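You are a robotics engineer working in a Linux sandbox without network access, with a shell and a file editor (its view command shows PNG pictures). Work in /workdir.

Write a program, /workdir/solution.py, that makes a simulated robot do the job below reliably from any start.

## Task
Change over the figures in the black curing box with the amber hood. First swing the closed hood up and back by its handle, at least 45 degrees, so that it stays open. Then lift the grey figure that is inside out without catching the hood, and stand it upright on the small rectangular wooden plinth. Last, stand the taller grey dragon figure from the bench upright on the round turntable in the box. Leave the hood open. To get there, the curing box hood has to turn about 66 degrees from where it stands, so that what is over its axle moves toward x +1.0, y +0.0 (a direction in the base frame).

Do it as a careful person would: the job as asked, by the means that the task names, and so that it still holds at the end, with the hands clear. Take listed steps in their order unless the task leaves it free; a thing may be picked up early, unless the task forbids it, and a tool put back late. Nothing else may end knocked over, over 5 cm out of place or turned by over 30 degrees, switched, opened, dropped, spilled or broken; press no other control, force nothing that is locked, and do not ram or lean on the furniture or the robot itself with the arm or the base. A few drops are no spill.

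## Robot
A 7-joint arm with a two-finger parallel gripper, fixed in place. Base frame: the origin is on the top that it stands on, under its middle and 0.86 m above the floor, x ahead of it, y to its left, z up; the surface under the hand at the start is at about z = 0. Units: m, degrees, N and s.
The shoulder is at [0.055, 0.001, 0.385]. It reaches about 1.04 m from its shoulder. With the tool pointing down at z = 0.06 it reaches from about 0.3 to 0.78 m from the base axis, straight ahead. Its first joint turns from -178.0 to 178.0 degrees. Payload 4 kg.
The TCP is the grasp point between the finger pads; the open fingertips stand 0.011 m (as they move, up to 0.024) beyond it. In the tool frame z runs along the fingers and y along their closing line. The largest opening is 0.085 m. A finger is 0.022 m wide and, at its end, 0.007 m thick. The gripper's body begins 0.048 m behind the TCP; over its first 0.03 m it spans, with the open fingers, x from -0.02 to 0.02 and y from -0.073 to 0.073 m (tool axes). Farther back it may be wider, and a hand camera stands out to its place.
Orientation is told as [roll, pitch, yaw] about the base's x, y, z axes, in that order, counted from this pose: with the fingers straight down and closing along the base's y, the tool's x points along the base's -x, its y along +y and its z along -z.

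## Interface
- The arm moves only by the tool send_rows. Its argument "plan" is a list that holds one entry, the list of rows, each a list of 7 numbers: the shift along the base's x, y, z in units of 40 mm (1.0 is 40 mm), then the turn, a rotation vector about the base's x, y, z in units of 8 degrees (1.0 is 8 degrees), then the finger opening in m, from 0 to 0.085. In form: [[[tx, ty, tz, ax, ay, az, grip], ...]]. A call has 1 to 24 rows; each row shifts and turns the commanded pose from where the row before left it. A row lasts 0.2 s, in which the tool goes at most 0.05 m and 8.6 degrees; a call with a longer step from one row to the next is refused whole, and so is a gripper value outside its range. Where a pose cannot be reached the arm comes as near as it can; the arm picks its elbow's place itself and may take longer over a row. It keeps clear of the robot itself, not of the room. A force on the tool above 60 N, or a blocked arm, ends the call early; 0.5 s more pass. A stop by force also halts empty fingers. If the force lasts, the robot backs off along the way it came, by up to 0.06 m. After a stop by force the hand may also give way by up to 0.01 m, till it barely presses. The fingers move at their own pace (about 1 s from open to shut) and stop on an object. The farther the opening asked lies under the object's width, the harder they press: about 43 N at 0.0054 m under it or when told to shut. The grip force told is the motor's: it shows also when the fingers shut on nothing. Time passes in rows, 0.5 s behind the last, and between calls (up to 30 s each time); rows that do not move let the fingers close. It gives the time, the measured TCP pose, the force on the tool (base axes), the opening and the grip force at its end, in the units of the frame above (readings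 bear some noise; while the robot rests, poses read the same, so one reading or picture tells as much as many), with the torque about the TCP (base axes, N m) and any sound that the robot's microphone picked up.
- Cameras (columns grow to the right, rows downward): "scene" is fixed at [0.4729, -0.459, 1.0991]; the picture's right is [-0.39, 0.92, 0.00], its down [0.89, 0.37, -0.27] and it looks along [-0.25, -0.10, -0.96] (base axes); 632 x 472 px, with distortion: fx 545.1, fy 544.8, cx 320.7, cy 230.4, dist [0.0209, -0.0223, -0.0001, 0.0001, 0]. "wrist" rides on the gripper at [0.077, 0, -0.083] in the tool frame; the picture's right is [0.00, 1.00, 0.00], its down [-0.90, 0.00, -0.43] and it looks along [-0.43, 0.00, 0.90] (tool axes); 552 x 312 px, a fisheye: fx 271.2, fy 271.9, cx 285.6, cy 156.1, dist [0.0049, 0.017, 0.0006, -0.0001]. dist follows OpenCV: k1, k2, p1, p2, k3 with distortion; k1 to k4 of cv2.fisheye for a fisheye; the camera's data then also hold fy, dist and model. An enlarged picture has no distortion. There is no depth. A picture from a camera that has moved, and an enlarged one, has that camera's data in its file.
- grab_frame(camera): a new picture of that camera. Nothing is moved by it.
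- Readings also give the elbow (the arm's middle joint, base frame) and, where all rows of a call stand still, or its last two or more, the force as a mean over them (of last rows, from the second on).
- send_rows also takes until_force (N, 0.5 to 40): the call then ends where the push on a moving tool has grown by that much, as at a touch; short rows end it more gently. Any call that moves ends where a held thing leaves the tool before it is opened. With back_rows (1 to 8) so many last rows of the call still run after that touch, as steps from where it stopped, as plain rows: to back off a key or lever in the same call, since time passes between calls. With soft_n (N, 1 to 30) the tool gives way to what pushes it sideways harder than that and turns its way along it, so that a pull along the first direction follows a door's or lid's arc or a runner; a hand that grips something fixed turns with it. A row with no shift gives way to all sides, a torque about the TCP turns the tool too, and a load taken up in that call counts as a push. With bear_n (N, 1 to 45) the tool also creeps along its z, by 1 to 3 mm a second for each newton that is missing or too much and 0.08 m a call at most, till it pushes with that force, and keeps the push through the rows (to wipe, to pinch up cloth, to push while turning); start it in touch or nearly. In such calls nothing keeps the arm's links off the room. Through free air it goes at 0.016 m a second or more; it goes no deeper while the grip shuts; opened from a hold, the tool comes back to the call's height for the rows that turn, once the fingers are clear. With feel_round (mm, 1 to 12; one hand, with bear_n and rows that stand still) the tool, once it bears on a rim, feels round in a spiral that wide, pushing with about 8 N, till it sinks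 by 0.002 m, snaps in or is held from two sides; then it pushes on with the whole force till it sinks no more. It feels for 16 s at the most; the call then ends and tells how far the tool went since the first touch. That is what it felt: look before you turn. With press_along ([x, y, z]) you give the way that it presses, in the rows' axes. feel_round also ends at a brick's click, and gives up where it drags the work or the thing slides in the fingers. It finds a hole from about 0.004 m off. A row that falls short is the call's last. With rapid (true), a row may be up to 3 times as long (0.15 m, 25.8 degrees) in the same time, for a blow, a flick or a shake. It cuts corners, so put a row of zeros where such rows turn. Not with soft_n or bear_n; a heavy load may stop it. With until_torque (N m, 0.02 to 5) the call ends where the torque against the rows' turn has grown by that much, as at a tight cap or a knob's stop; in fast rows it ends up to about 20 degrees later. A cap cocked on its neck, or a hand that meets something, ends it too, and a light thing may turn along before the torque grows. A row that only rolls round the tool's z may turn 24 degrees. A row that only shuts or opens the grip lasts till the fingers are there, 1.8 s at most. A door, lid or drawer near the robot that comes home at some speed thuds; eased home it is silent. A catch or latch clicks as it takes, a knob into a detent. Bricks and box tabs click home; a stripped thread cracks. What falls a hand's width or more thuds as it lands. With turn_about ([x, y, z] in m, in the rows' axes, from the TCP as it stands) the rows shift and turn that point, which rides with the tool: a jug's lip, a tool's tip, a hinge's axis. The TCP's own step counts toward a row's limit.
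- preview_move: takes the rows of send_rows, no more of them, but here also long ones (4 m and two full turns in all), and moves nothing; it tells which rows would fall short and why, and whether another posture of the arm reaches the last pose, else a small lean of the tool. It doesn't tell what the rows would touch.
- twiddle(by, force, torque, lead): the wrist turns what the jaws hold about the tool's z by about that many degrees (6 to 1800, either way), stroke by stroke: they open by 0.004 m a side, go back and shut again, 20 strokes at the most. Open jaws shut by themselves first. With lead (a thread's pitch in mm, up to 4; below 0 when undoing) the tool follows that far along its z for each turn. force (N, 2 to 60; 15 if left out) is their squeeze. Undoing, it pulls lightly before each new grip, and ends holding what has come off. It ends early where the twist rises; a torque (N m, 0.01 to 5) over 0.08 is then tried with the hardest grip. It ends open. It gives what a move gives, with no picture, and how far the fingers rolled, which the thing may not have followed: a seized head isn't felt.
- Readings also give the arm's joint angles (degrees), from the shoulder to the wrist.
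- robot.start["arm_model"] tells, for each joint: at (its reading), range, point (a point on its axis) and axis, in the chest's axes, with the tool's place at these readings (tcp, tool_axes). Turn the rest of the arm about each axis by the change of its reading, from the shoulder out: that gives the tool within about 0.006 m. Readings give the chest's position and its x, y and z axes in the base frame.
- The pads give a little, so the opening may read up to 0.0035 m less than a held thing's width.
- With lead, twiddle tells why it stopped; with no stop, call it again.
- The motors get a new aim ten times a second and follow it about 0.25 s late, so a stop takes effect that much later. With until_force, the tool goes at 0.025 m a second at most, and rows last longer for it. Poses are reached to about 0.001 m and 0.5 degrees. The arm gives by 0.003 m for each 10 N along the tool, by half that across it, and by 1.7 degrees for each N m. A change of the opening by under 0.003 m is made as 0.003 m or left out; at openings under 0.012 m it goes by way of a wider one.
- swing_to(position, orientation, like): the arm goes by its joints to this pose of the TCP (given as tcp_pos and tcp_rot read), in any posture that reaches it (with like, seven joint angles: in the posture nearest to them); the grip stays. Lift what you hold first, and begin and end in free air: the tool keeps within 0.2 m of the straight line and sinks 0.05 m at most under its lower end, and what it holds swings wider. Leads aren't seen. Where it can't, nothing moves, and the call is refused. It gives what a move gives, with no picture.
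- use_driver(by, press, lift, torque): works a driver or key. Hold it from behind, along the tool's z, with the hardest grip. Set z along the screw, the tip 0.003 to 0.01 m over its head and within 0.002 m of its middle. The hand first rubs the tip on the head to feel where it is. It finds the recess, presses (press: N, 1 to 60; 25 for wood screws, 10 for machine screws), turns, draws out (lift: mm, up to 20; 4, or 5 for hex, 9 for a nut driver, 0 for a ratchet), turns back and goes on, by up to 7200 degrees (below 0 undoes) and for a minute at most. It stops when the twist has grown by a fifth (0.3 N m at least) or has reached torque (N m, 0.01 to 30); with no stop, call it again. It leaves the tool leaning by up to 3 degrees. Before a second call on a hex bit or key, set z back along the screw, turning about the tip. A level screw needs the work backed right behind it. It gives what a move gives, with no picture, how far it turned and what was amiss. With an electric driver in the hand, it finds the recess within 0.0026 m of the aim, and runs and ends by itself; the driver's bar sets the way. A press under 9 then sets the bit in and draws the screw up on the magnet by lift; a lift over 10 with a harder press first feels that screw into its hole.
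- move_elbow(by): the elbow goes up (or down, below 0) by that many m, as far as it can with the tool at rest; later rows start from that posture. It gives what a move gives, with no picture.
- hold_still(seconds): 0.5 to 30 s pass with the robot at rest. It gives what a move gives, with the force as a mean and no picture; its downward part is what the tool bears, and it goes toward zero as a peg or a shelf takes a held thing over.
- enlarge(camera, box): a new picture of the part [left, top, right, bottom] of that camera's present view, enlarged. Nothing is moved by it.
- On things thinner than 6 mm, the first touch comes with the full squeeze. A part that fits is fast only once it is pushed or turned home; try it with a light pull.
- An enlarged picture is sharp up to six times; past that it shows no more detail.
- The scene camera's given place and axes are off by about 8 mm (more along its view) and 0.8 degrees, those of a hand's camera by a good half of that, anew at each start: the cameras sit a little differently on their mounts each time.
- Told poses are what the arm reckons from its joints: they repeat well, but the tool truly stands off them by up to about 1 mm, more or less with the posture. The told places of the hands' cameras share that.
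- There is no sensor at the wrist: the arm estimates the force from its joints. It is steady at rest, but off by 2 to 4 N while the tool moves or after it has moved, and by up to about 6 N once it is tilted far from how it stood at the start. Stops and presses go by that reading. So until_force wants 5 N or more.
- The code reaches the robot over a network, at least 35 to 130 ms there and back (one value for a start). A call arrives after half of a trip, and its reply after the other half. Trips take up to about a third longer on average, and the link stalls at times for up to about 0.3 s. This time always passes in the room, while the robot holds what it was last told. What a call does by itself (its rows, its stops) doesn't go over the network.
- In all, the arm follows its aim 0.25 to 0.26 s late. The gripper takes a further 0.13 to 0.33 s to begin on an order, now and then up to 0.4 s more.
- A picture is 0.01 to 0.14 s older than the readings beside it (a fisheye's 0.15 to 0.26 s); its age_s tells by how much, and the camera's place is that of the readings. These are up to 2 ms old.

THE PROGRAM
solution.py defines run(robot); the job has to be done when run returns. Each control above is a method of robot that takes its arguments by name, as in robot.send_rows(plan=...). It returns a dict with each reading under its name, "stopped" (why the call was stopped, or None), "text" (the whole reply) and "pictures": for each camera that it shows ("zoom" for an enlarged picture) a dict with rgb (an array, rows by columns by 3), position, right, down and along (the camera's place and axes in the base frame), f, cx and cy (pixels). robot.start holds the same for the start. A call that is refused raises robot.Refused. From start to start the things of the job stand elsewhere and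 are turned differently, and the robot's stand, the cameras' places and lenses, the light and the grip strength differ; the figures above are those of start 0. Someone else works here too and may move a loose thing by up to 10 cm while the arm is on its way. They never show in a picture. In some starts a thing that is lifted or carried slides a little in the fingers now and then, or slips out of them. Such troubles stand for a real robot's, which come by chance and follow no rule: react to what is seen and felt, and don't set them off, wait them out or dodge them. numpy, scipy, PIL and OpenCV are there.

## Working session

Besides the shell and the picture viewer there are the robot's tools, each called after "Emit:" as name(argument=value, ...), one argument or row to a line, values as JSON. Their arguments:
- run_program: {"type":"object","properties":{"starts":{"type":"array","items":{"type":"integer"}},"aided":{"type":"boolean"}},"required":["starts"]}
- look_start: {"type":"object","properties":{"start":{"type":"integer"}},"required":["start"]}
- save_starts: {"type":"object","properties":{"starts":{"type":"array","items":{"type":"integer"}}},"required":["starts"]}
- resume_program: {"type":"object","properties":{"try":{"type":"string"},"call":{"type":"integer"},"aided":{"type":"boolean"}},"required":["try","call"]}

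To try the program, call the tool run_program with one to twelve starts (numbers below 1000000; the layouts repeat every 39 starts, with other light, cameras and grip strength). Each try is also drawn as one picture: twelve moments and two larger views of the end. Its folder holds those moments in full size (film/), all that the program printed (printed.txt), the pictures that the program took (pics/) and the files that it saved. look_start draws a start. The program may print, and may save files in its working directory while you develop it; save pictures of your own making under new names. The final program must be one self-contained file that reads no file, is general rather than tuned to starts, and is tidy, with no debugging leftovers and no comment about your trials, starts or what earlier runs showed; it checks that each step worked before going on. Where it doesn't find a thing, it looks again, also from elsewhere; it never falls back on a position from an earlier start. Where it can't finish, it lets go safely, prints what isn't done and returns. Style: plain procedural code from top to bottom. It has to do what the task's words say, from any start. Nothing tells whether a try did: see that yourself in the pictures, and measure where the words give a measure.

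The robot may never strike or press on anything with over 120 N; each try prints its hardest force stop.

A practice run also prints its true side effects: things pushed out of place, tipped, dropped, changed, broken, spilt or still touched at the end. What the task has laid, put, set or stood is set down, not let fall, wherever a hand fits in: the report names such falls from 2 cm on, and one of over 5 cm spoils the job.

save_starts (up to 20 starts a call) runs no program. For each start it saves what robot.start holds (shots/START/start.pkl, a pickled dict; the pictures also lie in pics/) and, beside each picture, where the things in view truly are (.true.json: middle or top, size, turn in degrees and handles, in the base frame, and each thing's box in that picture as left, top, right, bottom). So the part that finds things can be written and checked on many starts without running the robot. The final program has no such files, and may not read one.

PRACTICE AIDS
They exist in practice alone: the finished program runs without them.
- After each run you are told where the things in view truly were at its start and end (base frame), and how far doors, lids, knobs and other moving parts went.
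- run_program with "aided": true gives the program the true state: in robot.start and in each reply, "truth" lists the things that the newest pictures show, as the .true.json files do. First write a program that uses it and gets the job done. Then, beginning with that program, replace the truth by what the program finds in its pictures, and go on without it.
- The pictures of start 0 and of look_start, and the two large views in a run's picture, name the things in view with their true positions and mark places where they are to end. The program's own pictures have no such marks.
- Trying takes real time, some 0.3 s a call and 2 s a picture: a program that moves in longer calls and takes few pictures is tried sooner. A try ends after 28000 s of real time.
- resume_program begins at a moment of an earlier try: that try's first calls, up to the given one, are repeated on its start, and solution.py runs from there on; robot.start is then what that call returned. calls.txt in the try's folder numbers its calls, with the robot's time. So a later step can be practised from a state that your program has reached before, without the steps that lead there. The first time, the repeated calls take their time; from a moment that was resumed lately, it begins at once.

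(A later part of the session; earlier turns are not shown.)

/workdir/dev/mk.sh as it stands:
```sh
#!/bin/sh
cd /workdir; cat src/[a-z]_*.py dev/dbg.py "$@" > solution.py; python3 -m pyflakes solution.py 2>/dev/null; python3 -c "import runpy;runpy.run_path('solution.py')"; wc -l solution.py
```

```bash
cd /workdir && cat src/b_see.py src/c_move.py
```

```text
# ---------------------------------------------------------------- pictures

def make_view(picture):
    """A pinhole picture with its camera's pose and the channels that are matched."""
    light = np.log(picture["rgb"].astype(np.float32) + 12)
    red, green, blue = light.transpose(2, 0, 1)
    down, right = np.gradient(gaussian_filter(light.mean(2), 1.0))
    edges = -(right + 1j * down) ** 2
    return SimpleNamespace(
        rgb=picture["rgb"], at=np.array(picture["position"], float), f=picture["f"],
        axes=np.column_stack([picture["right"], picture["down"], picture["along"]]),
        middle=np.array([picture["cx"], picture["cy"]]), blurred={},
        hidden=np.zeros(red.shape, bool),
        channels={"dark": -light.mean(2), "warm": red - blue, "grain": edges / (np.abs(edges) + 0.04 ** 2),
                  "purple": np.minimum(red, blue) - green + 0.3 * np.minimum(blue - red, 0.5),
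                  "cyan": np.minimum(green, blue) - red})


def project(view, points):
    seen = (points - view.at) @ view.axes
    return seen[..., :2] / np.maximum(seen[..., 2:], 1e-3) * view.f + view.middle


def rays(view, pixels):
    flat = (pixels - view.middle) / view.f
    return unit(on_level(flat, 1.0) @ view.axes.T)


def all_pixels(view):
    rows, columns = view.rgb.shape[:2]
    return np.stack(np.meshgrid(np.arange(columns), np.arange(rows)), -1)


def mask_fingers(view, tcp, tool, opening):
    along = rays(view, all_pixels(view)) @ tool
    eye = (view.at - tcp) @ tool
    tip = 0.027 - 0.014 * (opening / 0.085) ** 2
    for x in np.linspace(-0.012, 0.013, 11):
        reach = (x - eye[0]) / np.minimum(along[..., 0], -1e-6)
        outward = np.abs(eye[1] + reach * along[..., 1]) - opening / 2
        back = tip - eye[2] - reach * along[..., 2]
        view.hidden |= (back > 0) & (outward > -0.004) & (outward < 0.012 + 0.4 * back) | (back > tip + 0.04)


def sample(view, channel, pixels, blur=1.0):
    """A channel's values at these pixels; nan outside the picture and behind the fingers."""
    blur = max(0.7, round(2 * blur) / 2)
    if (channel, blur) not in view.blurred:
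        smooth = gaussian_filter(view.channels[channel], blur)
        view.blurred[channel, blur] = np.where(view.hidden, np.nan, smooth)
    return map_coordinates(view.blurred[channel, blur], [pixels[..., 1], pixels[..., 0]],
                           order=1, cval=np.nan)


def pixel_size(view, points):
    return float(np.median(np.linalg.norm(points - view.at, axis=-1))) / view.f


def grain(view, points, scale):
    """The edges at these points, as complex numbers whose phase is twice the edge's angle."""
    blur = 0.6 * scale / pixel_size(view, points[..., 0, :])
    return np.nan_to_num(sample(view, "grain", project(view, points), blur))


def loop_match(views, loops, scale):
    """How well the pictures' edges run along closed loops of points, up to 1."""
    total = 0.0
    for view in views:
        pixels = project(view, loops)
        along = unit(np.roll(pixels, -1, -2) - np.roll(pixels, 1, -2)) @ [1, -1j]
        total = total + (grain(view, loops, scale) * along ** 2).real.mean(-1)
    return total / len(views)


def edge_steps(view, channel, loops, scale):
    """Along closed loops of points: the channel's step from outside to inside, and weights."""
    pixels = project(view, loops)
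    side = np.roll(pixels, -1, -2) - pixels
    middle = pixels + side / 2
    out = unit(side[..., ::-1] * [1, -1])
    out *= np.sign(((middle - middle.mean(-2, keepdims=True)) * out).sum(-1, keepdims=True))
    reach = max(1.2, scale / pixel_size(view, loops[..., 0, :]))
    inside, outside = (sample(view, channel, middle + way * reach * out, reach / 2) for way in (-1, 1))
    length = np.linalg.norm(side, axis=-1)
    return inside - outside, length / length.sum(-1, keepdims=True)


def outline_match(views, channel, outline, height, at, axes, scale, contrast):
    """How well a prism's outline shows, from -1 to 1, for each pose of the middle of its foot."""
    foot = placed(outline, at, axes)
    axis = axes[..., None, :, 2]
    normal = placed(np.cross(np.roll(outline, -1, 0) - np.roll(outline, 1, 0), UP), 0 * at, axes)
    total, seen = 0.0, 0.0
    for view in views:
        to_eye = view.at - foot
        far = (normal * to_eye).sum(-1) * ((to_eye - axis * height / 2) * axis).sum(-1) < 0
        step, weight = edge_steps(view, channel, foot + far[..., None] * height * axis, scale)
        total = total + np.nansum(weight * np.tanh(step / contrast), -1)
        seen = seen + (weight * np.isfinite(step)).sum(-1)
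    return total / np.maximum(seen, 0.5 + 0.25 * len(views))


def rate_all(score, poses, scale):
    return np.concatenate([score(part, scale) for part in np.array_split(poses, len(poses) // 3000 + 1)])


def best_fit(score, poses, steps, scale, keep=6):
    """Rate these poses coarsely, then refine the best few. Gives the best pose and its score."""
    steps = np.array(steps, float)
    rated = rate_all(score, poses, scale)
    leads = []
    for _ in range(keep):
        leads.append(poses[np.argmax(rated)])
        rated[(np.abs(poses - leads[-1]) <= 2.5 * steps).all(1)] = -np.inf
    leads = np.array(leads)
    moves = grid(*[(0, -1, 1)] * len(steps))
    for shrink in (0.6, 0.5, 0.4, 0.3, 0.25, 0.2, 0.15, 0.1, 0.07):
        trials = leads[:, None] + moves * steps * shrink
        rated = score(trials.reshape(-1, len(steps)), max(0.0012, scale * shrink)).reshape(keep, -1)
        leads = trials[np.arange(keep), rated.argmax(1)]
    return leads[rated.max(1).argmax()], rated.max()


def shifted(view, error):
    axes = view.axes @ Rotation.from_rotvec(error[3:]).as_matrix()
    return SimpleNamespace(**{**vars(view), "at": view.at + view.axes @ error[:3], "axes": axes})


def mounting_error(views):
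    """The wrist camera's shift and turn on its mount that make these views agree."""
    sift = cv2.SIFT_create(contrastThreshold=0.015, enable_precise_upscale=True)
    found = [sift.detectAndCompute(cv2.cvtColor(view.rgb, cv2.COLOR_RGB2GRAY), np.uint8(~view.hidden))
             for view in views]
    pairs = []
    for (a, (spots_a, marks_a)), (b, (spots_b, marks_b)) in itertools.combinations(zip(views, found), 2):
        if min(len(spots_a), len(spots_b)) > 1:
            same = [first for first, second in cv2.BFMatcher().knnMatch(marks_a, marks_b, k=2)
                    if first.distance < 0.75 * second.distance]
            pairs.append((a, np.reshape([spots_a[m.queryIdx].pt for m in same], (-1, 2)),
                          b, np.reshape([spots_b[m.trainIdx].pt for m in same], (-1, 2))))

    def misses(error):
        result = [np.zeros(0)]
        for a, pixels_a, b, pixels_b in pairs:
            a, b = shifted(a, error), shifted(b, error)
            rays_a, rays_b = rays(a, pixels_a), rays(b, pixels_b)
            plane_a, plane_b = np.cross(b.at - a.at, rays_a), np.cross(b.at - a.at, rays_b)
            result.append(a.f * (plane_a * rays_b).sum(1) / np.sqrt((plane_a ** 2 + plane_b ** 2).sum(1)))
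        return np.concatenate(result)

    error, usual = np.zeros(6), np.array([0.004] * 3 + [0.008] * 3)
    for gate, softness in ((12, 3), (3, 1), (1.5, 0.5)):
        good = np.abs(misses(error)) < gate
        error = least_squares(lambda e: np.r_[misses(e)[good], e / usual], error,
                              loss="soft_l1", f_scale=softness, x_scale=usual).x
    return error


# ---------------------------------------------------------------- moving
# A pose of the hand is [x, y, z, roll, pitch, yaw].

def tool_axes(pose):
    return turned(pose[..., 3], pose[..., 4], pose[..., 5]) * [-1, 1, -1]


def bearing(at):
    """The direction of a point from the shoulder."""
    return np.degrees(np.arctan2(at[..., 1] - hand.shoulder[1], at[..., 0] - hand.shoulder[0]))


def pose_of(at, angles):
    """The pose with its yaw counted so that no move between two poses passes the wrist's stop."""
    at, angles = np.broadcast_arrays(np.asarray(at, float), np.asarray(angles, float))
    yaw = bearing(at) + (angles[..., 2] - bearing(at)) % 360
    return np.concatenate([at, angles[..., :2], yaw[..., None]], -1)


def angles_of(tool):
    m = tool * [-1, 1, -1]
    return np.degrees(np.stack([np.arctan2(m[..., 2, 1], m[..., 2, 2]), -np.arcsin(np.clip(m[..., 2, 0], -1, 1)),
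                                np.arctan2(m[..., 1, 0], m[..., 0, 0])], -1))


def backed(pose, distance):
    """The pose drawn back along the fingers."""
    return np.concatenate([pose[..., :3] - distance * tool_axes(pose)[..., 2], pose[..., 3:]], -1)


def raised(pose, height):
    return pose + height * np.eye(6)[2]


def note(reply):
    hand.pose = pose_of(reply["tcp_pos"], reply["tcp_rot"])
    hand.width, hand.squeeze, hand.elbow = reply["width"], reply["finger_force"], np.array(reply["elbow"])
    return reply


def rows_along(poses):
    """One row from each pose to the next."""
    tools = tool_axes(poses)
    turns = Rotation.from_matrix(tools[1:] @ tools[:-1].transpose(0, 2, 1)).as_rotvec(degrees=True)
    return np.c_[np.diff(poses[:, :3], axis=0) / 0.04, turns / 8, [hand.grip] * len(turns)].tolist()


def send(rows, **options):
    """Run the rows. Says whether the robot stopped or fell short on the way."""
    for first in range(0, len(rows), 24):
        reply = note(hand.robot.send_rows(plan=[rows[first:first + 24]], **options))
        if reply["stopped"] or "out of reach" in reply["text"]:
            return True
    return False


def small_steps(poses, step):
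    """The way from the hand's pose through these poses, in steps that one row can make."""
    way = [hand.pose]
    for pose in poses:
        gap = pose - way[-1]
        count = int(max(np.linalg.norm(gap[:3]) / step, np.abs(gap[3:]).sum() / 8) + 0.99)
        way += list(np.linspace(way[-1], pose, count + 1)[1:])
    return np.array(way)


def move(*poses, step=0.04, **options):
    way = small_steps(poses, step)
    return send(rows_along(way), **options) if len(way) > 1 else False


def in_reach(poses):
    way = small_steps(poses, 0.02)
    way = way[np.linspace(0, len(way) - 1, 25).round().astype(int)]
    return "every row is in reach" in hand.robot.preview_move(plan=[rows_along(way)])["text"]


def keep_elbow_up():
    """An elbow that has drifted to the side would sweep the shelves when the arm folds."""
    arm = unit(backed(hand.pose, WRIST_BACK)[:3] - hand.shoulder)
    side = unit(np.cross(UP, arm))
    upper_arm = hand.elbow - hand.shoulder
    if abs(upper_arm @ side) > 0.6 * upper_arm @ np.cross(arm, side):
        note(hand.robot.move_elbow(by=0.2))


def set_grip(opening):
    hand.grip = opening
    send([[0, 0, 0, 0, 0, 0, opening]])


def take_view(target=None, radius=0.1):
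    """A wrist picture round the target, or a wide one."""
    send([[0, 0, 0, 0, 0, 0, hand.grip]] * 2)
    tool, lens = tool_axes(hand.pose), hand.lens
    centre, half = np.array([lens.cx, lens.size[1] / 2]), lens.size[1] / 2
    if target is not None:
        seen = ((target - hand.pose[:3]) @ tool - lens.at) @ lens.axes
        centre = [lens.cx, lens.cy] + lens.f * np.arccos(unit(seen)[2]) * unit(seen[:2])
        half = min(half, lens.f * radius / np.linalg.norm(seen))
    corner = np.clip(centre - half, 0, lens.size - 2 * half)
    reply = hand.robot.enlarge(camera="wrist", box=[int(v) for v in (*corner, *(corner + 2 * half))])
    view = shifted(make_view(reply["pictures"]["zoom"]), lens.error)
    mask_fingers(view, hand.pose[:3], tool, hand.width)
    return view


def begin(robot):
    start = robot.start
    hand.robot, hand.grip, hand.load = robot, OPEN, None
    hand.shoulder = np.array(start["chest position"]) + [0.055, 0, 0]
    note(start)
    picture, tool = start["pictures"]["wrist"], tool_axes(hand.pose)
    view = make_view(picture)
    hand.lens = SimpleNamespace(
        at=(view.at - hand.pose[:3]) @ tool, axes=tool.T @ view.axes, f=view.f, cx=picture["cx"],
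        cy=picture["cy"], size=np.array(view.rgb.shape[1::-1]), error=np.zeros(6))


def pose_above(target, pitch):
    """A pose that has the camera straight over the target, leaning outward if that is far."""
    span = min(np.linalg.norm((target - hand.shoulder)[:2]), 0.78)
    over = on_level(hand.shoulder + turned(yaw=bearing(target))[:, 0] * span, TRAVEL_HEIGHT + 0.01)
    pose = pose_of(over, [-max(0, span - 0.48) * 120, pitch, bearing(target) + 90])
    pose[:2] -= (tool_axes(pose) @ hand.lens.at)[:2]
    return pose
```

```bash
cd /workdir && cat src/e_plan.py; cat dev/g3.py; cat runs/041_start2041/calls.txt | sed -n 150,235p | cut -c1-200
```

```text
# ---------------------------------------------------------------- planning

def tilt_of(thing):
    return np.degrees(np.arccos(np.clip(thing.axes[..., 2, 2], -1, 1)))


def is_standing(figure):
    return tilt_of(figure) < 45


def spine(figure):
    return figure.at + np.outer([0.1, 0.45, 0.8], figure.axes[:, 2]) * figure.height


def map_room(moving):
    """Map the floor to carry over, and how far each place is from all but the moving figure."""
    cells, ground = map_cells()

    def disc(middle, radius, height):
        return height * (np.linalg.norm((ground - middle)[..., :2], axis=-1) < radius)

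    known = within(ground, room.plinth, PLINTH_SIZE + 0.03)
    for point in np.concatenate([spine(figure) for figure in room.figures]):
        known |= disc(point, 0.042, True)
    button, post = placed([BUTTON, LAMP_POST], room.box.at, room.box.axes)
    room.clutter &= ~known
    low = np.max([level(ground), CLUTTER_HEIGHT * room.clutter, disc(button, 0.014, BUTTON[2])], 0)
    tall = [machine_height(ground), disc(post, 0.012, LAMP_POST[2])]
    tall += [disc(point, 0.033, point[2] + 0.025) for figure in room.figures if figure is not moving
             for point in spine(figure)]
    if room.jug is not None:
        tall += [disc(room.jug.at, JUG_RADIUS + 0.003, JUG_HEIGHT),
                 disc(room.jug.at + 0.085 * room.jug.axes[:, 0], 0.02, JUG_HEIGHT - 0.01)]
    heights = CELL[2] * np.arange(80)
    solid = heights <= np.max([low, *tall], 0)[..., None] + 0.001
    near = (cells[..., 0] > -0.1) & (np.abs(cells[..., 1]) < 0.12)
    inside = local(ground[near][:, None] + np.outer(heights, UP), hood_at(room.box, room.hood_angle))
    solid[near] |= (np.abs(inside - HOOD_SIZE[2] / 2 * UP) < HOOD_SIZE / 2 + 0.002).all(-1)
    room.distance = distance_transform_edt(~solid, CELL)
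    room.floor = maximum_filter(low, footprint=np.hypot(*np.mgrid[-7:8, -7:8]) < 7.1)


def on_map(table, points, order):
    index = np.moveaxis((local(points, room.box) - CORNER) / CELL, -1, 0)
    return map_coordinates(table, index[:table.ndim], order=order, mode="nearest")


def crowding(centres, radii):
    """0 where all the balls have room, and 1 for each one that just touches something."""
    gaps = on_map(room.distance, centres, 1) - radii
    return (np.clip(1 - gaps / 0.02, 0, 2) ** 3).sum(-1)


def strain(poses):
    """0 for poses that the arm takes with ease, elbow up, and over 1 near its limits or the shelf."""
    arm, fingers = backed(poses, WRIST_BACK)[..., :3] - hand.shoulder, tool_axes(poses)[..., 2]
    span = np.linalg.norm(arm, axis=-1)
    along = np.clip((FOREARM ** 2 + span ** 2 - UPPER_ARM ** 2) / (2 * FOREARM * span), -1, 1)[..., None]
    forearm = along * unit(arm) + np.sqrt(1 - along ** 2) * unit(np.cross(arm, np.cross(arm, UP)))
    bend, lean = np.degrees(np.arccos(np.clip([(forearm * fingers).sum(-1), -fingers[..., 2]], -1, 1)))
    twist = np.abs(poses[..., 5] - bearing(poses) - 180)
    from_shelf = np.linalg.norm(local(hand.shoulder + arm, room.box)[..., :2] - SHELF_CORNER, axis=-1)
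    excess = [(span - 0.68) / 0.025, (0.42 - span) / 0.04, (twist - 158) / 10, (30 - bend) / 8, (bend - 108) / 8,
              (lean - 44) / 8, (0.29 - from_shelf) / 0.03]
    return (np.maximum(excess, 0) ** 2).sum(0)


def way_in(poses):
    """From above, down to the stand-off, then along the fingers to the pose."""
    return [raised(backed(poses, STAND_OFF), 0.06), backed(poses, STAND_OFF), backed(poses, STAND_OFF / 2), poses]


def stance_cost(poses):
    way = np.array(way_in(poses))
    return (crowding(placed(HAND[:, :3], way[..., :3], tool_axes(way)), HAND[:, 3]) + strain(way)).max(0)


def in_tool(figure, pose):
    tool = tool_axes(pose)
    return body((figure.at - pose[:3]) @ tool, tool.T @ figure.axes)


def in_room(held, pose):
    tool = tool_axes(pose)
    return body(pose[:3] + tool @ held.at, tool @ held.axes)


def set_down_poses(held, pose, spots):
    """Poses that stand the held figure on one of the spots, with their costs, best first.

    Its heavy base rights the figure, so it may be left a little tilted where room is short.
    """
    axis = in_room(held, pose).axes[:, 2]
    tilt = tilt_of(in_room(held, pose))
    choices = grid(np.arange(len(spots)), np.arange(0, 360, 5 if len(spots) == 1 else 15) + pose[5],
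                   np.unique(np.minimum([0, 8, 16, 24, 32], tilt)))
    spot, yaw, left = spots[choices[:, 0].astype(int)], choices[:, 1], choices[:, 2]
    righting = Rotation.from_rotvec(np.outer(tilt - left, unit(np.cross(axis, UP))), degrees=True).as_matrix()
    angles = on_level(angles_of(righting @ tool_axes(pose)), yaw)
    foot = on_level(spot, level(spot) + BASE_RADIUS * np.sin(np.radians(left)))
    poses = pose_of(foot - tool_axes(np.c_[foot, angles]) @ held.at, angles)
    cost = (stance_cost(poses) + (left / 16) ** 2 + 0.003 * np.abs(poses - pose)[:, 3:].sum(1)
            + 4 * np.linalg.norm(poses[:, :2] - pose[:2], axis=1))
    order = np.argsort(cost)
    return poses[order], cost[order]


def from_button(points):
    return np.linalg.norm((local(points, room.box) - BUTTON)[..., :2], axis=-1)


def free_spots(figure):
    """The nearest level places with room for the figure, well back from the bench's edge, or else its goal."""
    spots = grid(*around(figure.at, 0.24, 0.03), [0.0])
    spots = np.concatenate([[figure.goal.at], on_level(spots, level(spots))])
    even = np.ptp(level(spots[:, None] + circle(0.032, 8)), axis=1) == 0
    roomy = on_map(room.distance, on_level(spots, level(spots) + 0.06), 1) > 0.045
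    bare = on_map(room.floor, spots, 0) <= level(spots) + 0.001
    depth = local(spots, room.box)[:, 0]
    spots = spots[even & roomy & bare & (from_button(spots) > 0.07) & (depth > -0.43) & (depth < 0.025)]
    spots = spots[np.argsort(np.linalg.norm(spots - figure.at, axis=1))[:20]]
    return spots if len(spots) else figure.goal.at[None]


def grasp_poses(figure, spots):
    """Poses to take the figure in, with their costs, best first. A lying one is taken by its base."""
    if is_standing(figure):
        turn, lean = grid(np.arange(0, 360, 4), figure.lean + np.arange(-14, 15, 7)).T
        best_turn, leeway, shift, extra = np.array(figure.grips).T
        off = ((turn[:, None] - best_turn + 180) % 360 - 180) / leeway
        cost = (np.minimum(0.7 * off ** 2, 6) + extra).min(1) + ((lean - figure.lean) / 12) ** 2
        tools = figure.axes @ turned(pitch=-lean, yaw=-turn) * [-1, 1, -1]
        grip = figure.at + figure.grip_height * figure.axes[:, 2] + tools[:, :, 1] * shift[np.abs(off).argmin(1), None]
        poses = backed(pose_of(grip, angles_of(tools)), 0.005)
    else:
        heading = np.degrees(np.arctan2(figure.axes[1, 2], figure.axes[0, 2]))
        yaw, lean = grid(np.add.outer([heading, heading + 180], [-8, 0, 8]).ravel(), np.arange(-42, 43, 6)).T
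        poses = backed(pose_of(figure.at + 0.009 * figure.axes[:, 2], np.c_[0 * yaw, -lean, yaw]), 0.008)
        over_its_body = tool_axes(poses)[:, :, 2] @ figure.axes[:, 2] < -0.58
        cost = 50 * over_its_body + 30 * (1 - np.abs(np.cos(np.radians(yaw - heading))))
    cost = cost + stance_cost(poses)
    best = np.argsort(cost)[:24]
    cost = cost[best] + [set_down_poses(in_tool(figure, pose), pose, spots)[1][0] for pose in poses[best]]
    return poses[best][np.argsort(cost)], np.sort(cost)


def lay_ways(figure, held, nodes, count):
    """Ways of the hand that take the figure's foot through the nodes, with their lengths and costs.

    The figure keeps as low as the things under it and beside the hand allow, so that it cannot fall far.
    """
    rim = placed(circle(BASE_RADIUS, 8), held.at, held.axes)
    core = held.at + np.outer([0.45, 0.8], held.axes[:, 2]) * figure.height
    balls = np.concatenate([HAND, np.c_[rim + 0.008 * held.axes[:, 2], [0.0] * 8], np.c_[core, [0.028] * 2]])
    ways = np.concatenate([np.linspace(nodes[:, k], nodes[:, k + 1], count, axis=1) for k in range(4)], 1)
    feet, tools = ways[..., :3].copy(), tool_axes(ways)
    floor = on_map(room.floor, feet, 0)
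    underside = np.concatenate([placed(rim, 0 * UP, tools)[..., 2], placed(core, 0 * UP, tools)[..., 2] - 0.026], -1)
    ways[..., :3] = on_level(feet - tools @ held.at, floor + CARRY_GAP - underside.min(-1))
    lifts = np.array([0, 0.012, 0.03, 0.05, 0.075, 0.11, 0.15])
    centres = placed(balls[:, :3], ways[..., :3], tools)
    costs = np.stack([0.25 * crowding(centres + lift * UP, balls[:, 3]) + lift + 10 * lift ** 2 for lift in lifts], -1)
    ways[..., 2] += lifts[costs.argmin(-1)]
    lengths = (np.linalg.norm(np.gradient(feet[..., :2], axis=1), axis=-1)
               + 0.001 * np.abs(np.gradient(ways[..., 3:], axis=1)).sum(-1))
    hazards = floor - level(feet) + np.clip(0.07 - from_button(feet), 0, 0.03) * 30
    drops = ways[..., 2] + underside.min(-1) - level(feet)
    return ways, np.cumsum(lengths, 1), drops, ((0.05 + costs.min(-1) + hazards + 0.1 * strain(ways)) * lengths).sum(1)


def carry_way(figure, held, ends):
    """The cheapest way to just over one of the end poses: on to a place with room, turn there, then on.
    The last part may lead through a gate before the box.

    Gives its poses and how many of them make up the next leg. A leg ends low over the ground.
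    """
    start, ends = (np.concatenate([p[..., :3] + tool_axes(p) @ held.at, p[..., 3:]], -1) for p in (hand.pose, ends))
    turning = np.concatenate([[start[:3]], ends[:, :3], bench_cells(0.05)])
    turning = turning[local(turning, room.box)[:, 0] > min(-0.45, local(start[:3], room.box)[0] - 0.001)]
    nodes = np.tile(start, (1 + len(GATES), len(turning), len(ends), 5, 1))
    nodes[..., 2:, :] = ends[:, None]
    nodes[..., 1:4, :3] = turning[:, None, None]
    nodes[1:, ..., 3, :3] = placed(GATES, room.box.at, room.box.axes)[:, None, None]
    nodes = nodes.reshape(-1, 5, 6)
    costs = np.concatenate([lay_ways(figure, held, part, 12)[-1] for part in np.array_split(nodes, 8)])
    ways, gone, drops, costs = lay_ways(figure, held, nodes[np.argsort(costs)[:16]], 60)
    way, gone, drops = ways[costs.argmin()], gone[costs.argmin()], drops[costs.argmin()]
    ramped = (way[:, 2] - 3 * np.maximum(np.abs(gone - gone[:, None]) - 0.008, 0)).max(1)
    drops += ramped - way[:, 2]
    way[:, 2] = ramped
    kept = np.diff((gone[-1] - gone) // 0.012, append=-1) != 0
    way, gone, low = way[kept], gone[kept], drops[kept] < CARRY_GAP + 0.014
    halts = low & (gone > 0.04) & (~np.roll(low, -1) | (gone > 0.16)) & (gone[-1] - gone > 0.03)
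    halts[-1] = True
    log("way", round(costs.min(), 3), way[-1].round(3), "drop", drops.max().round(3), "leg", round(gone[halts.argmax()], 2), round(gone[-1], 2))
    return np.concatenate([[raised(hand.pose, max(0.0, way[0, 2] - hand.pose[2]))], way]), halts.argmax() + 2

# ---- resume shim: hood open, figures anywhere
def _run(robot):
    r=robot.grab_frame(camera='wrist'); st=dict(robot.send_rows(plan=[[[0,0,0,0,0,0,0.085]]])); st['pictures']=r['pictures']; type(robot).start=st
    begin(robot); T=truth(robot.grab_frame(camera='scene')); T.update(truth(r)); set_box(np.array([0.465,T['curing box hood']['pivot'][1],0]))
    hand.lens.error=mounting_error(look_from(BENCH_LOOKS+BOX_LOOKS)); hood_is_open(); survey_bench(); T.update(truth(robot.grab_frame(camera='scene')))
    def guess(n):
        c=np.r_[T[n]['centre'][:2],0]; return room.box.at+[-0.04,0,0.05] if c[0]>0.33 else c+[0.02,0.02,0]
    rf = SimpleNamespace(**ROBOT, at=guess('raw robot casting'), axes=np.eye(3), goal=room.plinth, tried=[])
    dragon = SimpleNamespace(**DRAGON, at=guess('raw dragon casting'), axes=np.eye(3), goal=room.box, tried=[])
    room.figures=[rf,dragon]
    try:
        put_in_place(rf if np.linalg.norm(rf.at-room.plinth.at)>0.05 else dragon)
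    except RuntimeError as e: log('ERR',e)
150 205.7 s send_rows
151 205.8 s enlarge
152 206.8 s preview_move
153 210.7 s send_rows
154 211.7 s send_rows
155 211.8 s enlarge
156 214.1 s preview_move
157 216.0 s send_rows
158 217.0 s send_rows
159 217.1 s enlarge
160 219.6 s send_rows
161 221.5 s send_rows
162 223.1 s send_rows
163 226.0 s send_rows
164 227.0 s send_rows
165 227.0 s enlarge
166 228.6 s send_rows
167 229.6 s send_rows
168 229.7 s enlarge
169 231.8 s send_rows
170 232.8 s send_rows
171 232.8 s enlarge
172 234.3 s send_rows
173 235.2 s send_rows
174 235.3 s enlarge
175 238.1 s send_rows
176 239.1 s send_rows
177 239.1 s enlarge
178 240.2 s send_rows
179 241.1 s send_rows
180 241.2 s enlarge
181 242.2 s send_rows
182 243.2 s send_rows
183 243.2 s enlarge
184 246.4 s send_rows
185 247.3 s send_rows
186 247.4 s enlarge
187 248.4 s send_rows
188 249.4 s send_rows
189 249.4 s enlarge
190 250.6 s send_rows
191 251.6 s send_rows
192 251.6 s enlarge
193 254.6 s send_rows
194 255.5 s send_rows
195 255.6 s enlarge
196 256.6 s send_rows
197 257.6 s send_rows
198 257.6 s enlarge
199 258.6 s send_rows
200 259.6 s send_rows
201 259.7 s enlarge
202 263.2 s send_rows
203 264.1 s send_rows
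204 264.2 s enlarge
205 265.4 s send_rows
206 266.3 s send_rows
207 266.4 s enlarge
208 267.6 s send_rows
209 268.5 s send_rows
210 268.6 s enlarge
211 272.7 s send_rows
212 273.7 s send_rows
213 273.7 s enlarge
214 274.8 s send_rows
215 275.7 s send_rows
216 275.8 s enlarge
217 276.9 s send_rows
218 277.8 s send_rows
219 277.9 s enlarge
220 281.8 s send_rows
221 282.7 s send_rows
222 282.8 s enlarge
223 283.8 s send_rows
224 284.8 s send_rows
225 284.8 s enlarge
226 285.9 s send_rows
227 286.8 s send_rows
228 286.9 s enlarge
229 290.3 s send_rows
230 291.3 s send_rows
231 291.3 s enlarge
232 292.3 s send_rows
233 293.3 s send_rows
234 293.4 s enlarge
235 295.1 s send_rows
```

```bash
cd /workdir && cat dev/dbg.py && cp solution.py dev/solution_v2_clean.py && sh dev/mk.sh && cat dev/t40.py && cat dev/h.py | head -60
```

```text
# ---- dev only
import pickle, time as _time
_L=[]
def log(*a):
    _L.append(' '.join(str(x.tolist() if isinstance(x,np.ndarray) else x) for x in a)); open('log.txt','w').write('\n'.join(_L)+'\n')
def truth(r): return {t['name']:t for t in r.get('truth',[])}
def _wrap(robot):
    class W:
        start=robot.start; Refused=robot.Refused; n=0; name=None; last=None; t=0; calls=0; q=[0]*7
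        def __getattr__(s,k): s.calls+=1; return getattr(robot,k)
        def send_rows(s,**k):
            s.calls+=1; r=robot.send_rows(**k); s.t=r['t']; s.q=r['joint angles']; s.elbow=r['elbow']
            if r['stopped'] and 'as was asked' not in r['stopped']: log('  !stop',s.calls,r['stopped'][:90],r['tcp_pos'],r['force'])
            if 'out of reach' in r['text']: log('  !short',s.calls,[l for l in r['text'].split('\n') if 'out of reach' in l][0][48:],r['tcp_pos'],r['tcp_rot'])
            if r['elbow'][0]>0.36: log('  !elbow',s.calls,r['elbow'],r['joint angles'])
            return r
        def move_elbow(s,**k):
            s.calls+=1; r=robot.move_elbow(**k); log('  lift',s.calls,hand.elbow.round(2),np.round(r['elbow'],2),'j3',s.q[2],r['joint angles'][2],'j7',r['joint angles'][6],(1000*(r['tcp_pos']-hand.pose[:3])).round()); return r
        def preview_move(s,**k):
            s.calls+=1; r=robot.preview_move(**k)
            if 'every row is in reach' not in r['text']: log('  !preview',r['text'][:200].replace('\n',' '))
            return r
        def enlarge(s,**k):
            s.calls+=1; r=robot.enlarge(**k); s.last=r
            if k['camera']=='wrist': r['p']=hand.pose[:3].copy(); r['R']=tool_axes(hand.pose); r['width']=hand.width; r['err']=hand.lens.error
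            s.n+=1; pickle.dump(r,open(f'{s.name or "z%03d"%s.n}.pkl','wb')); s.name=None
            T=truth(r); log(f'    z{s.n:03d} call {s.calls} t {s.t}',*[f"{n[4]} {T[n]['centre']} yaw {T[n]['yaw']} tilt {T[n]['tilt']} foot {T[n]['foot_top_z'][0]}" for n in ('raw robot casting','raw dragon casting') if n in T and hand.grip==0],*([f"tt {T['curing box turntable top']['yaw']}"] if 'curing box turntable top' in T else []))
            return r
    return W()
_run=run
def run(robot):
    np.set_printoptions(suppress=True); _run(_wrap(robot)); log('end',hand.robot.t)
1265 solution.py
from lie import *
import sys,h
L=[]; h.log=lambda *a:L.append(a)
def mk(F):
    f=SimpleNamespace(**F); room.figures=[f,body(np.r_[9,9,9.],None)]; return f
def lies(pat):
    for run in sorted(glob.glob('/workdir/runs/'+pat)):
        run=run.split('/')[-1]
        for l in open(f'/workdir/runs/{run}/log.txt'):
            m=re.match(r'LIE (raw \w+ casting) (\d+) (\[.*?\]) (.*)',l)
            if m and m[4]!='None': yield run,m[1],int(m[2]),np.array(eval(m[3])),eval(m[4])
if __name__=='__main__':
  k=int(sys.argv[2])
  for run,name,n,c,t in list(lies(sys.argv[1]))[k::2]:
    if t['centre'][2]>0.2: continue
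    set_room(run); V=[ldz(run,n+j) for j in range(3)]; F=DRAGON if 'dragon' in name else ROBOT; L.clear()
    b=fit_figure(mk(F),V,c)
    print(run[9:],name[4],n,'tilt',t['tilt'],' '.join(f'{l[0][0]}{l[-2]},{l[-1]}' for l in L),'->',b and (round(tilt_of(b)),mm(b.at+b.axes[:,2]*(0.053 if F is DRAGON else 0.0365)-t['centre']).round().tolist()),flush=True)
import sys,pickle,glob,time,numpy as np,cv2
src=''.join(open(f).read() for f in sorted(glob.glob('/workdir/src/[a-z]_*.py')))
exec(compile(src,'src','exec'),globals())
log=lambda *a:None
STARTS=[0,1,3,5,9,12,14,15,26,33,35,36]
R0=np.diag([-1.,1,-1])
def ld(path):
    r=pickle.load(open(f'/workdir/runs/{path}.pkl','rb')); v=make_view(r['pictures']['zoom']); v.T={t['name']:t for t in r.get('truth',[])}
    if 'p' in r: mask_fingers(v,r['p'],r['R'],r['width']); v.p=r['p']; v.R=r['R']
    return v
_c={}
def dataset(s):
    V={n:ld(f'011_start{s}/{n}') for n in 'v0 v1 v2 v3 h b r p d'.split()}
    try: e=pickle.load(open(f'/tmp/cal{s}.pkl','rb'))
    except Exception: e=mounting_error([V[n] for n in('v0','v1','v2','v3')]); pickle.dump(e,open(f'/tmp/cal{s}.pkl','wb'))
    T={}
    for n in ['d','p','r','b','h','v3','v2','v1','v0']: T.update(V[n].T)
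    return {n:shifted(v,e) for n,v in V.items()},T,e
def mm(v): return np.round(1000*np.asarray(v),1)
def draw(v,P,col=(0,255,0),im=None):
    if im is None: im=np.ascontiguousarray((255*(v.rgb[:,:,::-1]/255.)**0.7).astype(np.uint8))
    for u in project(v,np.reshape(P,(-1,3))):
        if np.abs(u).max()<5000: cv2.circle(im,(int(round(u[0])),int(round(u[1]))),1,col,-1)
    return im
def mont(ims,cols,W=None):
    if W: ims=[cv2.resize(i,(W,W*i.shape[0]//i.shape[1]),interpolation=cv2.INTER_AREA) for i in ims]
    ims=list(ims)
    while len(ims)%cols: ims.append(np.zeros_like(ims[0]))
    cv2.imwrite('/workdir/dev/v.png',np.vstack([np.hstack(ims[i:i+cols]) for i in range(0,len(ims),cols)]))
STARTS2=[0,5,9,15,33,35]
def dataset2(s):
    V={n:ld(f'014_start{s}/{n}') for n in 's0 s1 s2 s3 s4 s5 d0 d1 d2 r0 r1 r2 h o'.split()}
    try: e=pickle.load(open(f'/tmp/cal2_{s}.pkl','rb'))
    except Exception: e=mounting_error([V[f's{i}'] for i in range(6)]); pickle.dump(e,open(f'/tmp/cal2_{s}.pkl','wb'))
    T={}
    for n in list(V)[::-1]: T.update(V[n].T)
    return {n:shifted(v,e) for n,v in V.items()},T,e
def ldz(run,n):
    r=pickle.load(open(f'/workdir/runs/{run}/z{n:03d}.pkl','rb')); v=shifted(make_view(r['pictures']['zoom']),r['err']); v.T={t['name']:t for t in r.get('truth',[])}
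    mask_fingers(v,r['p'],r['R'],r['width']); v.p=r['p']; v.R=r['R']; v.width=r['width']
    return v
def pic(v,gamma=0.7,mask=False):
    im=np.ascontiguousarray((255*(v.rgb[:,:,::-1]/255.)**gamma).astype(np.uint8))
    if mask: im[v.hidden]=im[v.hidden]//2+np.array([60,0,0],np.uint8)
    return im
```

Emit:
run_program(
  starts=[2041],
  aided=true,
)

```text
start 2041: the program ran to its end; ended at 254 s after 189 calls; force stops 0; side effects: none; picture: runs/042_start2041/film.png
truly, at the start (base frame, m): curing box hood middle [0.464, -0.64, 0.125], turned to -0.0 degrees (shut 0.0, open 85.0); statue plinth middle [0.1, -0.795, 0.013], turned -122.0 degrees; raw dragon casting middle [0.039, -0.508, 0.053], turned -153.0 degrees; resin casting manual middle [0.533, -0.014, 0.455], turned -90.0 degrees; turntable manual middle [0.54, 0.004, 0.455], turned -90.0 degrees; drum tuning manual middle [0.537, 0.022, 0.455], turned -90.0 degrees; patch wiring manual middle [0.542, 0.04, 0.455], turned -90.0 degrees; room acoustics manual middle [0.532, 0.058, 0.455], turned -90.0 degrees; bright paint pot middle [0.652, -0.492, 0.583], turned -67.0 degrees; ultrasonic bath time knob middle [0.39, -0.31, 0.109], turned to 0.0 degrees (shut 0.0, open 60.0); mic placement manual middle [0.532, 0.076, 0.455], turned -90.0 degrees; ultrasonic bath start button middle [0.392, -0.365, 0.103], slid to -0.0 (shut 0.0, open 0.002); bright paint pot middle [0.652, -0.535, 0.583], turned -80.0 degrees; valve data manual middle [0.541, 0.094, 0.455], turned -90.0 degrees; tape deck manual middle [0.537, 0.112, 0.455], turned -90.0 degrees
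truly, at the end (base frame, m): curing box hood middle [0.604, -0.64, 0.158], turned to 71.4 degrees (shut 0.0, open 85.0); raw robot casting middle [0.106, -0.801, 0.061], turned -42.0 degrees; statue plinth middle [0.1, -0.795, 0.013], turned -122.0 degrees; raw dragon casting middle [0.468, -0.639, 0.101], turned 9.0 degrees; curing box turntable top top [0.465, -0.64, 0.048], turned -97.0 degrees; water jug middle [0.145, -0.33, 0.073], turned -90.0 degrees; curing box start button middle [0.32, -0.57, 0.043], slid to -0.0 (shut 0.0, open 0.002); ultrasonic bath start button middle [0.392, -0.365, 0.103], slid to -0.0 (shut 0.0, open 0.002); ultrasonic bath time knob middle [0.39, -0.31, 0.109], turned to 0.0 degrees (shut 0.0, open 60.0); bright paint pot middle [0.199, -0.77, 0.023], turned 0.0 degrees; cleaning tank middle [0.52, -0.37, 0.118], turned 0.0 degrees; curing box turntable middle [0.465, -0.64, 0.045], turned to 7.3 degrees (shut 0.0, open 360.0)
truly, parts that move: curing box hood turns from 0 (shut) to 85 (open) degrees: -0 at the start, -0 to 72.9 on the way, 71.4 at the end; ultrasonic bath time knob turns from 0 (shut) to 60 (open) degrees: 0 at the start, 0 to 0 on the way, 0 at the end; ultrasonic bath start button slides from 0 (shut) to 2 (open) mm: -0 at the start, -0 to -0 on the way, -0 at the end; curing box start button slides from 0 (shut) to 2 (open) mm: -0 at the start, -0 to -0 on the way, -0 at the end; pickup winder wire spool turns from 0 (shut) to 360 (open) degrees: 0 at the start, 0 to 0 on the way, 0 at the end; paint mixer shake button slides from 0 (shut) to 2 (open) mm: -0 at the start, -0 to -0 on the way, -0 at the end; paint mixer spinning cup turns from 0 (shut) to 360 (open) degrees: 0 at the start, 0 to 0 on the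 way, 0 at the end; badge press lever turns from 0 (shut) to 35 (open) degrees: -0 at the start, -0 to -0 on the way, -0 at the end
```

```bash
cd /workdir && ls runs/041_start2041 && ls runs/041_start2041/pics | sed -n 60,150p | tr '\n' ' '; echo; sed -n 118,166p runs/041_start2041/calls.txt; cat dev/held_data.py | head -40; cat dev/lie.py | head -30; cat dev/t41.py
```

```text
calls.txt
film
film.png
pics
printed.txt
solution.py
121_zoom.png 124_zoom.json 124_zoom.png 128_zoom.json 128_zoom.png 131_zoom.json 131_zoom.png 134_zoom.json 134_zoom.png 138_zoom.json 138_zoom.png 141_zoom.json 141_zoom.png 144_zoom.json 144_zoom.png 148_zoom.json 148_zoom.png 155_zoom.json 155_zoom.png 158_zoom.json 158_zoom.png 162_zoom.json 162_zoom.png 165_zoom.json 165_zoom.png 171_zoom.json 171_zoom.png 175_zoom.json 175_zoom.png 180_zoom.json 180_zoom.png 184_zoom.json 184_zoom.png 189_zoom.json 189_zoom.png 196_zoom.json 196_zoom.png 199_zoom.json 199_zoom.png 202_zoom.json 202_zoom.png 205_zoom.json 205_zoom.png 209_zoom.json 209_zoom.png 212_zoom.json 212_zoom.png 215_zoom.json 215_zoom.png 218_zoom.json 218_zoom.png 221_zoom.json 221_zoom.png 225_zoom.json 225_zoom.png 228_zoom.json 228_zoom.png 231_zoom.json 231_zoom.png 234_zoom.json 234_zoom.png 237_zoom.json 237_zoom.png 241_zoom.json 241_zoom.png 244_zoom.json 244_zoom.png 247_zoom.json 247_zoom.png 250_zoom.json 250_zoom.png 253_zoom.json 253_zoom.png 257_zoom.json 257_zoom.png 260_zoom.json 260_zoom.png 263_zoom.json 263_zoom.png 266_zoom.json 266_zoom.png 269_zoom.json 269_zoom.png 273_zoom.json 273_zoom.png 276_zoom.json 276_zoom.png 279_zoom.json 279_zoom.png 282_zoom.json 282_zoom.png 
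118 159.1 s send_rows
119 160.0 s send_rows
120 160.1 s enlarge
121 161.1 s send_rows
122 162.1 s send_rows
123 162.1 s enlarge
124 163.7 s preview_move
125 169.1 s send_rows
126 171.8 s send_rows
127 173.0 s send_rows
128 174.0 s send_rows
129 174.1 s enlarge
130 177.4 s send_rows
131 178.4 s send_rows
132 178.5 s enlarge
133 180.3 s send_rows
134 181.2 s send_rows
135 181.3 s enlarge
136 182.3 s send_rows
137 183.3 s send_rows
138 183.4 s enlarge
139 184.2 s preview_move
140 189.6 s send_rows
141 191.1 s send_rows
142 192.1 s send_rows
143 192.2 s enlarge
144 194.6 s preview_move
145 199.1 s send_rows
146 200.1 s send_rows
147 200.2 s enlarge
148 202.6 s preview_move
149 204.8 s send_rows
150 205.7 s send_rows
151 205.8 s enlarge
152 206.8 s preview_move
153 210.7 s send_rows
154 211.7 s send_rows
155 211.8 s enlarge
156 214.1 s preview_move
157 216.0 s send_rows
158 217.0 s send_rows
159 217.1 s enlarge
160 219.6 s send_rows
161 221.5 s send_rows
162 223.1 s send_rows
163 226.0 s send_rows
164 227.0 s send_rows
165 227.0 s enlarge
166 228.6 s send_rows
from h import *
import re
def nums(l): return [float(x) for x in re.findall(r'-?\d+\.\d+',l)]
def cases(pats=('016*','019*'),old=True):
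    out=[]
    for run in (['017_start3']+[f'018_start{s}' for s in (22,34,10,13,16,11)])*old:
        for l in open(f'/workdir/runs/{run}/log.txt'):
            m=re.match(r'EXP (\S+) (\S+) .* z (\d+) ',l)
            if m:
                n=int(m[3]); h=float(m[2])
                if h<0.065: continue
                ns=[n+1]+([n+2] if 'shake [0.0, 0.0, 0.0, 0.0, 0.0, 0.0]' not in l else [])
                out.append((run,n,ns,'raw dragon casting',h,None))
    for run in sorted(sum([glob.glob('/workdir/runs/'+p) for p in pats],[])):
        L=open(run+'/log.txt').read().split('\n'); run=run.split('/')[-1]
        for i,l in enumerate(L):
            if l.startswith('pregrip'):
                n=int(L[i-1].split()[0][1:]); name='raw dragon casting' if 'dragon' in l else 'raw robot casting'
                v=nums(l); ns=[]
                for j in range(i+1,len(L)):
                    if L[j].startswith('    z') and L[j+1].startswith('at '): ns.append(int(L[j].split()[0][1:]))
                    elif L[j].startswith('    z'): break
                out.append((run,n,ns,name,(0.078 if run<'017' else 0.07) if 'dragon' in l else 0.045,body(v[:3],np.reshape(v[3:],(3,3)))))
    return out
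def set_room(run):
    L=open(f'/workdir/runs/{run}/log.txt').read().split('\n')
    b=[l for l in L if l.startswith('box')]; set_box(np.array(nums(b[0])[:3]) if b else np.array([2.,2,0]))
    p=[l for l in L if l.startswith('plinth')]; vars(room.plinth).update(vars(flat_body(np.array(nums(p[0])[:2]+[0] if p else [3.,3,0]))))
    hand.shoulder=np.array([0.055,0,0.385])
def load(c):
    run,n,ns,name,h,b=c; set_room(run)
    ref=ldz(run,n); t=ref.T[name]
    if b is None: b=body(np.r_[t['centre'][:2],t['foot_top_z'][0]],turned(yaw=t['yaw']))
    F=SimpleNamespace(**{**(DRAGON if 'dragon' in name else ROBOT),'grip_height':h},at=b.at,axes=b.axes)
    vs=[]
    for k in ns:
        v=ldz(run,k); v.n=k
        if v.width>0.004 and name in v.T: v.t=v.T[name]; vs.append(v)
    return F,ref,vs
from held_data import *
def lying():
    out=[]
    for run in sorted(glob.glob('/workdir/runs/021*')):
        run=run.split('/')[-1]
        for l in open(f'/workdir/runs/{run}/log.txt'):
            m=re.match(r'LIE (raw \w+ casting) (\d+) (\[.*?\]) (.*)',l)
            if m:
                t=eval(m[4])
                if t['tilt']>80: out.append((run,m[1],int(m[2]),np.array(eval(m[3])),t))
    return out
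if __name__=='__main__':
    ims=[]
    for run,name,n,c,t in lying()[::2]:
        set_room(run); V=[ldz(run,n+k) for k in range(3)]; print(run,name,n,t['tilt'],t['foot_top_z'],[np.linalg.norm((v.at-c)[:2]).round(3) for v in V])
        v=V[1]; u=project(v,np.array(t['centre'])).astype(int); im=cv2.getRectSubPix(pic(v),(220,220),tuple(map(float,u))); ims.append(cv2.resize(im,(440,440),interpolation=cv2.INTER_CUBIC))
    mont(ims,4)
from t40 import *
k=int(sys.argv[1]); out=[]
def triples(run):
    LL=open(f'/workdir/runs/{run}/log.txt').read().split('\n')
    for i,l in enumerate(LL):
        if l.startswith('fit'):
            n=int([x for x in LL[:i] if x.startswith('    z')][-1].split()[0][1:]); yield n,l
for run,lo,step in (('032_start1026',62,2),('034_start13',54,1),('034_start36',59,2),('034_start5',23,2)):
    set_room(run); R=[]
    for n,l in [t for t in triples(run) if t[0]>lo][::step][k::2]:
        V=[ldz(run,n-j) for j in range(3)]; F=DRAGON if 'dragon' in l else ROBOT; L.clear()
        f=mk(F)
        if F is DRAGON: room.figures[1].at=room.plinth.at+0.025*UP
        b=fit_figure(f,V,np.array(nums(l)[:2]+[0])); R.append(f"{n}:"+' '.join(f'{l[0][0]}{l[-2]:.2f},{l[-1]:.2f}' for l in L).replace('0.','.')+('' if b is None else f' FOUND{round(tilt_of(b))}'))
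    print(run,' | '.join(R),flush=True)
```

```bash
cd /workdir && cat runs/042_start2041/log.txt | cut -c1-200 | tail -60; cat dev/g4.py
```

```text
fit robot figure [0.107, -0.802, 324.3] 0.78 1.34
    z031 call 109 t 148.3 tt -98.0
    z032 call 112 t 151.2
    z033 call 115 t 154.2 tt -98.0
    z034 call 118 t 158.2 tt -98.0
plinth [0.1, -0.799, 0.0] 0.72
jug [0.144, -0.317, 0.0] [-0.0, -1.0] 0.8
    z035 call 121 t 161.9
    z036 call 124 t 164.0
    z037 call 127 t 166.1
fit dragon [0.039, -0.509, 206.55] 0.78 1.38
grasp [0.043, -0.51, 0.074, -0.0, -32.0, 194.55] rel 12 [2.37, 2.37] [2.37]
    z038 call 133 t 178.0
last look 0.66
    z039 call 136 t 182.5
pregrip dragon [0.0395, -0.5092, 0.0] [[-0.895, 0.447, 0.0], [-0.447, -0.895, 0.0], [0.0, 0.0, 1.0]]
closed 0.0304 35.4
    z040 call 139 t 185.3 d [0.038, -0.507, 0.053] yaw -157.0 tilt 1 foot 0.0
  change [-2.0, 0.0, -0.0, -1.0, 0.0, -1.0]
held 0.62 0.89 [0.037, -0.508, 0.053] tilt 1
    z041 call 142 t 188.6 d [0.038, -0.508, 0.065] yaw -157.0 tilt 1 foot 0.011
at [0.043, -0.511, 0.087, -0.4, -32.1, 194.4] 0.0304 35
held 0.79 0.79 [0.037, -0.508, 0.065] tilt 1
way 0.036 [0.462, -0.638, 0.136, -0.4, -32.1, -0.6] drop 0.052 leg 0.17 0.67
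    z042 call 147 t 197.6 d [0.038, -0.507, 0.054] yaw 37.0 tilt 2 foot 0.0
at [0.031, -0.509, 0.087, 0.3, -32.2, 29.1] 0.0312 36
  change [0.0, -0.0, -10.0, 0.0, 1.0, 0.0]
held 0.25 0.67 [0.038, -0.511, 0.055] tilt 2
way 0.028 [0.46, -0.636, 0.145, -2.284, -32.83, 4.1] drop 0.052 leg 0.17 0.51
    z043 call 151 t 205.3 d [0.152, -0.588, 0.064] yaw 10.0 tilt 2 foot 0.009
at [0.144, -0.585, 0.097, -2.8, -32.6, 4.0] 0.0312 36
held 0.87 0.87 [0.151, -0.59, 0.065] tilt 0
way 0.019 [0.461, -0.635, 0.145, -2.8, -32.6, 4.0] drop 0.052 leg 0.09 0.33
    z044 call 155 t 209.5 d [0.232, -0.616, 0.065] yaw 10.0 tilt 2 foot 0.011
at [0.224, -0.613, 0.099, -2.8, -32.6, 4.0] 0.0312 36
held 0.86 0.86 [0.231, -0.619, 0.067] tilt 0
way 0.014 [0.461, -0.635, 0.145, -2.8, -32.6, 4.0] drop 0.052 leg 0.16 0.24
    z045 call 159 t 215.3 d [0.386, -0.643, 0.112] yaw 12.0 tilt 1 foot 0.058 tt -98.0
at [0.376, -0.641, 0.146, -2.5, -32.8, 4.2] 0.0308 36
  change [2.0, 1.0, 1.0, 0.0, 0.0, 0.0]
held 0.41 0.71 [0.384, -0.646, 0.115] tilt 0
way 0.004 [0.459, -0.636, 0.144, -2.5, -32.8, 4.2] drop 0.02 leg 0.08 0.08
    z046 call 163 t 220.6 d [0.469, -0.638, 0.11] yaw 12.0 tilt 1 foot 0.056 tt -98.0
at [0.459, -0.636, 0.144, -2.6, -32.8, 4.2] 0.0308 36
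held 0.73 0.73 [0.467, -0.641, 0.113] tilt 0
touch 4 0.0308
    z047 call 169 t 230.1
    z048 call 172 t 232.1 tt -97.0
    z049 call 175 t 234.2 tt -97.0
fit dragon [0.469, -0.64, 365.7] 0.58 0.89
lying dragon [0.539, -0.639, 195.0, 56.4] 0.43 0.2
    z050 call 178 t 239.8
  lift 179 [0.22, -0.33, 0.6] [0.18, -0.33, 0.61] j3 38.0 16.7 j7 -99.8 [0.0, -0.0, 0.0]
    z051 call 182 t 243.7
    z052 call 185 t 246.0
  plinth now [0.0, 2.0, 0.0] 0.88
fit robot figure [0.107, -0.802, 323.55] 0.76 1.31
    z053 call 188 t 251.7 tt -97.0
hood 71.5 0.54
end 253.6

# ---- lay-down-on-box experiment
def true_of(name):
    return truth(hand.robot.grab_frame(camera='wrist')).get(name) or truth(hand.robot.grab_frame(camera='scene')).get(name)
def topple(figure,name,heading,spot):
    find_figure(figure,likely_places(figure)); map_room(figure)
    for _ in range(3):
        if pick_up(figure,room.box.at[None]): break
        find_figure(figure,likely_places(figure))
    held=in_tool(figure,hand.pose); g=hand.pose.copy()
    e=pose_of(room.box.at+[*spot,0],[0,g[4]+70,heading]); m=e.copy(); m[4]=g[4]
    e[:3]-=tool_axes(e)@held.at; e[2]+=0.048+0.024+0.003; m[:2]=e[:2]; m[2]=g[2]+0.03
    m0=m.copy(); m0[5]=g[5]; m0[0]=min(m0[0],room.box.at[0]-0.05)
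    move(raised(g,0.03),m0,m,raised(e,0.02),e,step=0.02); set_grip(OPEN); hand.load=None; figure.tried.clear(); figure.at=on_level(hand.pose[:3],0.048); figure.axes=np.eye(3)
    move(backed(hand.pose,0.07)); move(high(hand.pose))
    n=hand.robot.n; look_down(spine(figure)[1],False); t=true_of(name); log('LIE',name,n+1,spine(figure)[1].round(3),t)
    if t:
        c=np.array(t['centre'])
        for off,flip in (([0,0,0],True),([-0.03,0.02,0],False)):
            n=hand.robot.n; look_down(c+off,flip); log('LIE',name,n+1,(c+off).round(3),t)
def _run(robot):
    begin(robot); find_box(); open_hood(); views=survey_bench()
    rf = SimpleNamespace(**ROBOT, at=room.box.at, axes=np.eye(3), goal=room.plinth, tried=[])
    dragon = SimpleNamespace(**DRAGON, at=first_guess(views), axes=np.eye(3), goal=room.box, tried=[])
    room.figures=[rf,dragon]; find_figure(dragon,likely_places(dragon))
    plans={0.15:(0,0,(-0.135,-0.02)),0.25:(0,45,(-0.11,-0.06)),0.04:(1,0,(-0.15,-0.02)),0.08:(1,80,(-0.1,-0.07)),0.13:(0,90,(-0.06,-0.05))}
    who,h,spot=plans[min(plans,key=lambda x:abs(x-dragon.at[0]))]
    if dragon.at[1]<-0.74 and who: h,spot=-25,(-0.14,0.01)
    try:
        if not who: return topple(rf,'raw robot casting',h,spot)
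        put_in_place(rf); survey_bench(); put_in_place(dragon); topple(dragon,'raw dragon casting',h,spot)
    except RuntimeError as e: log('ERR',e)
```

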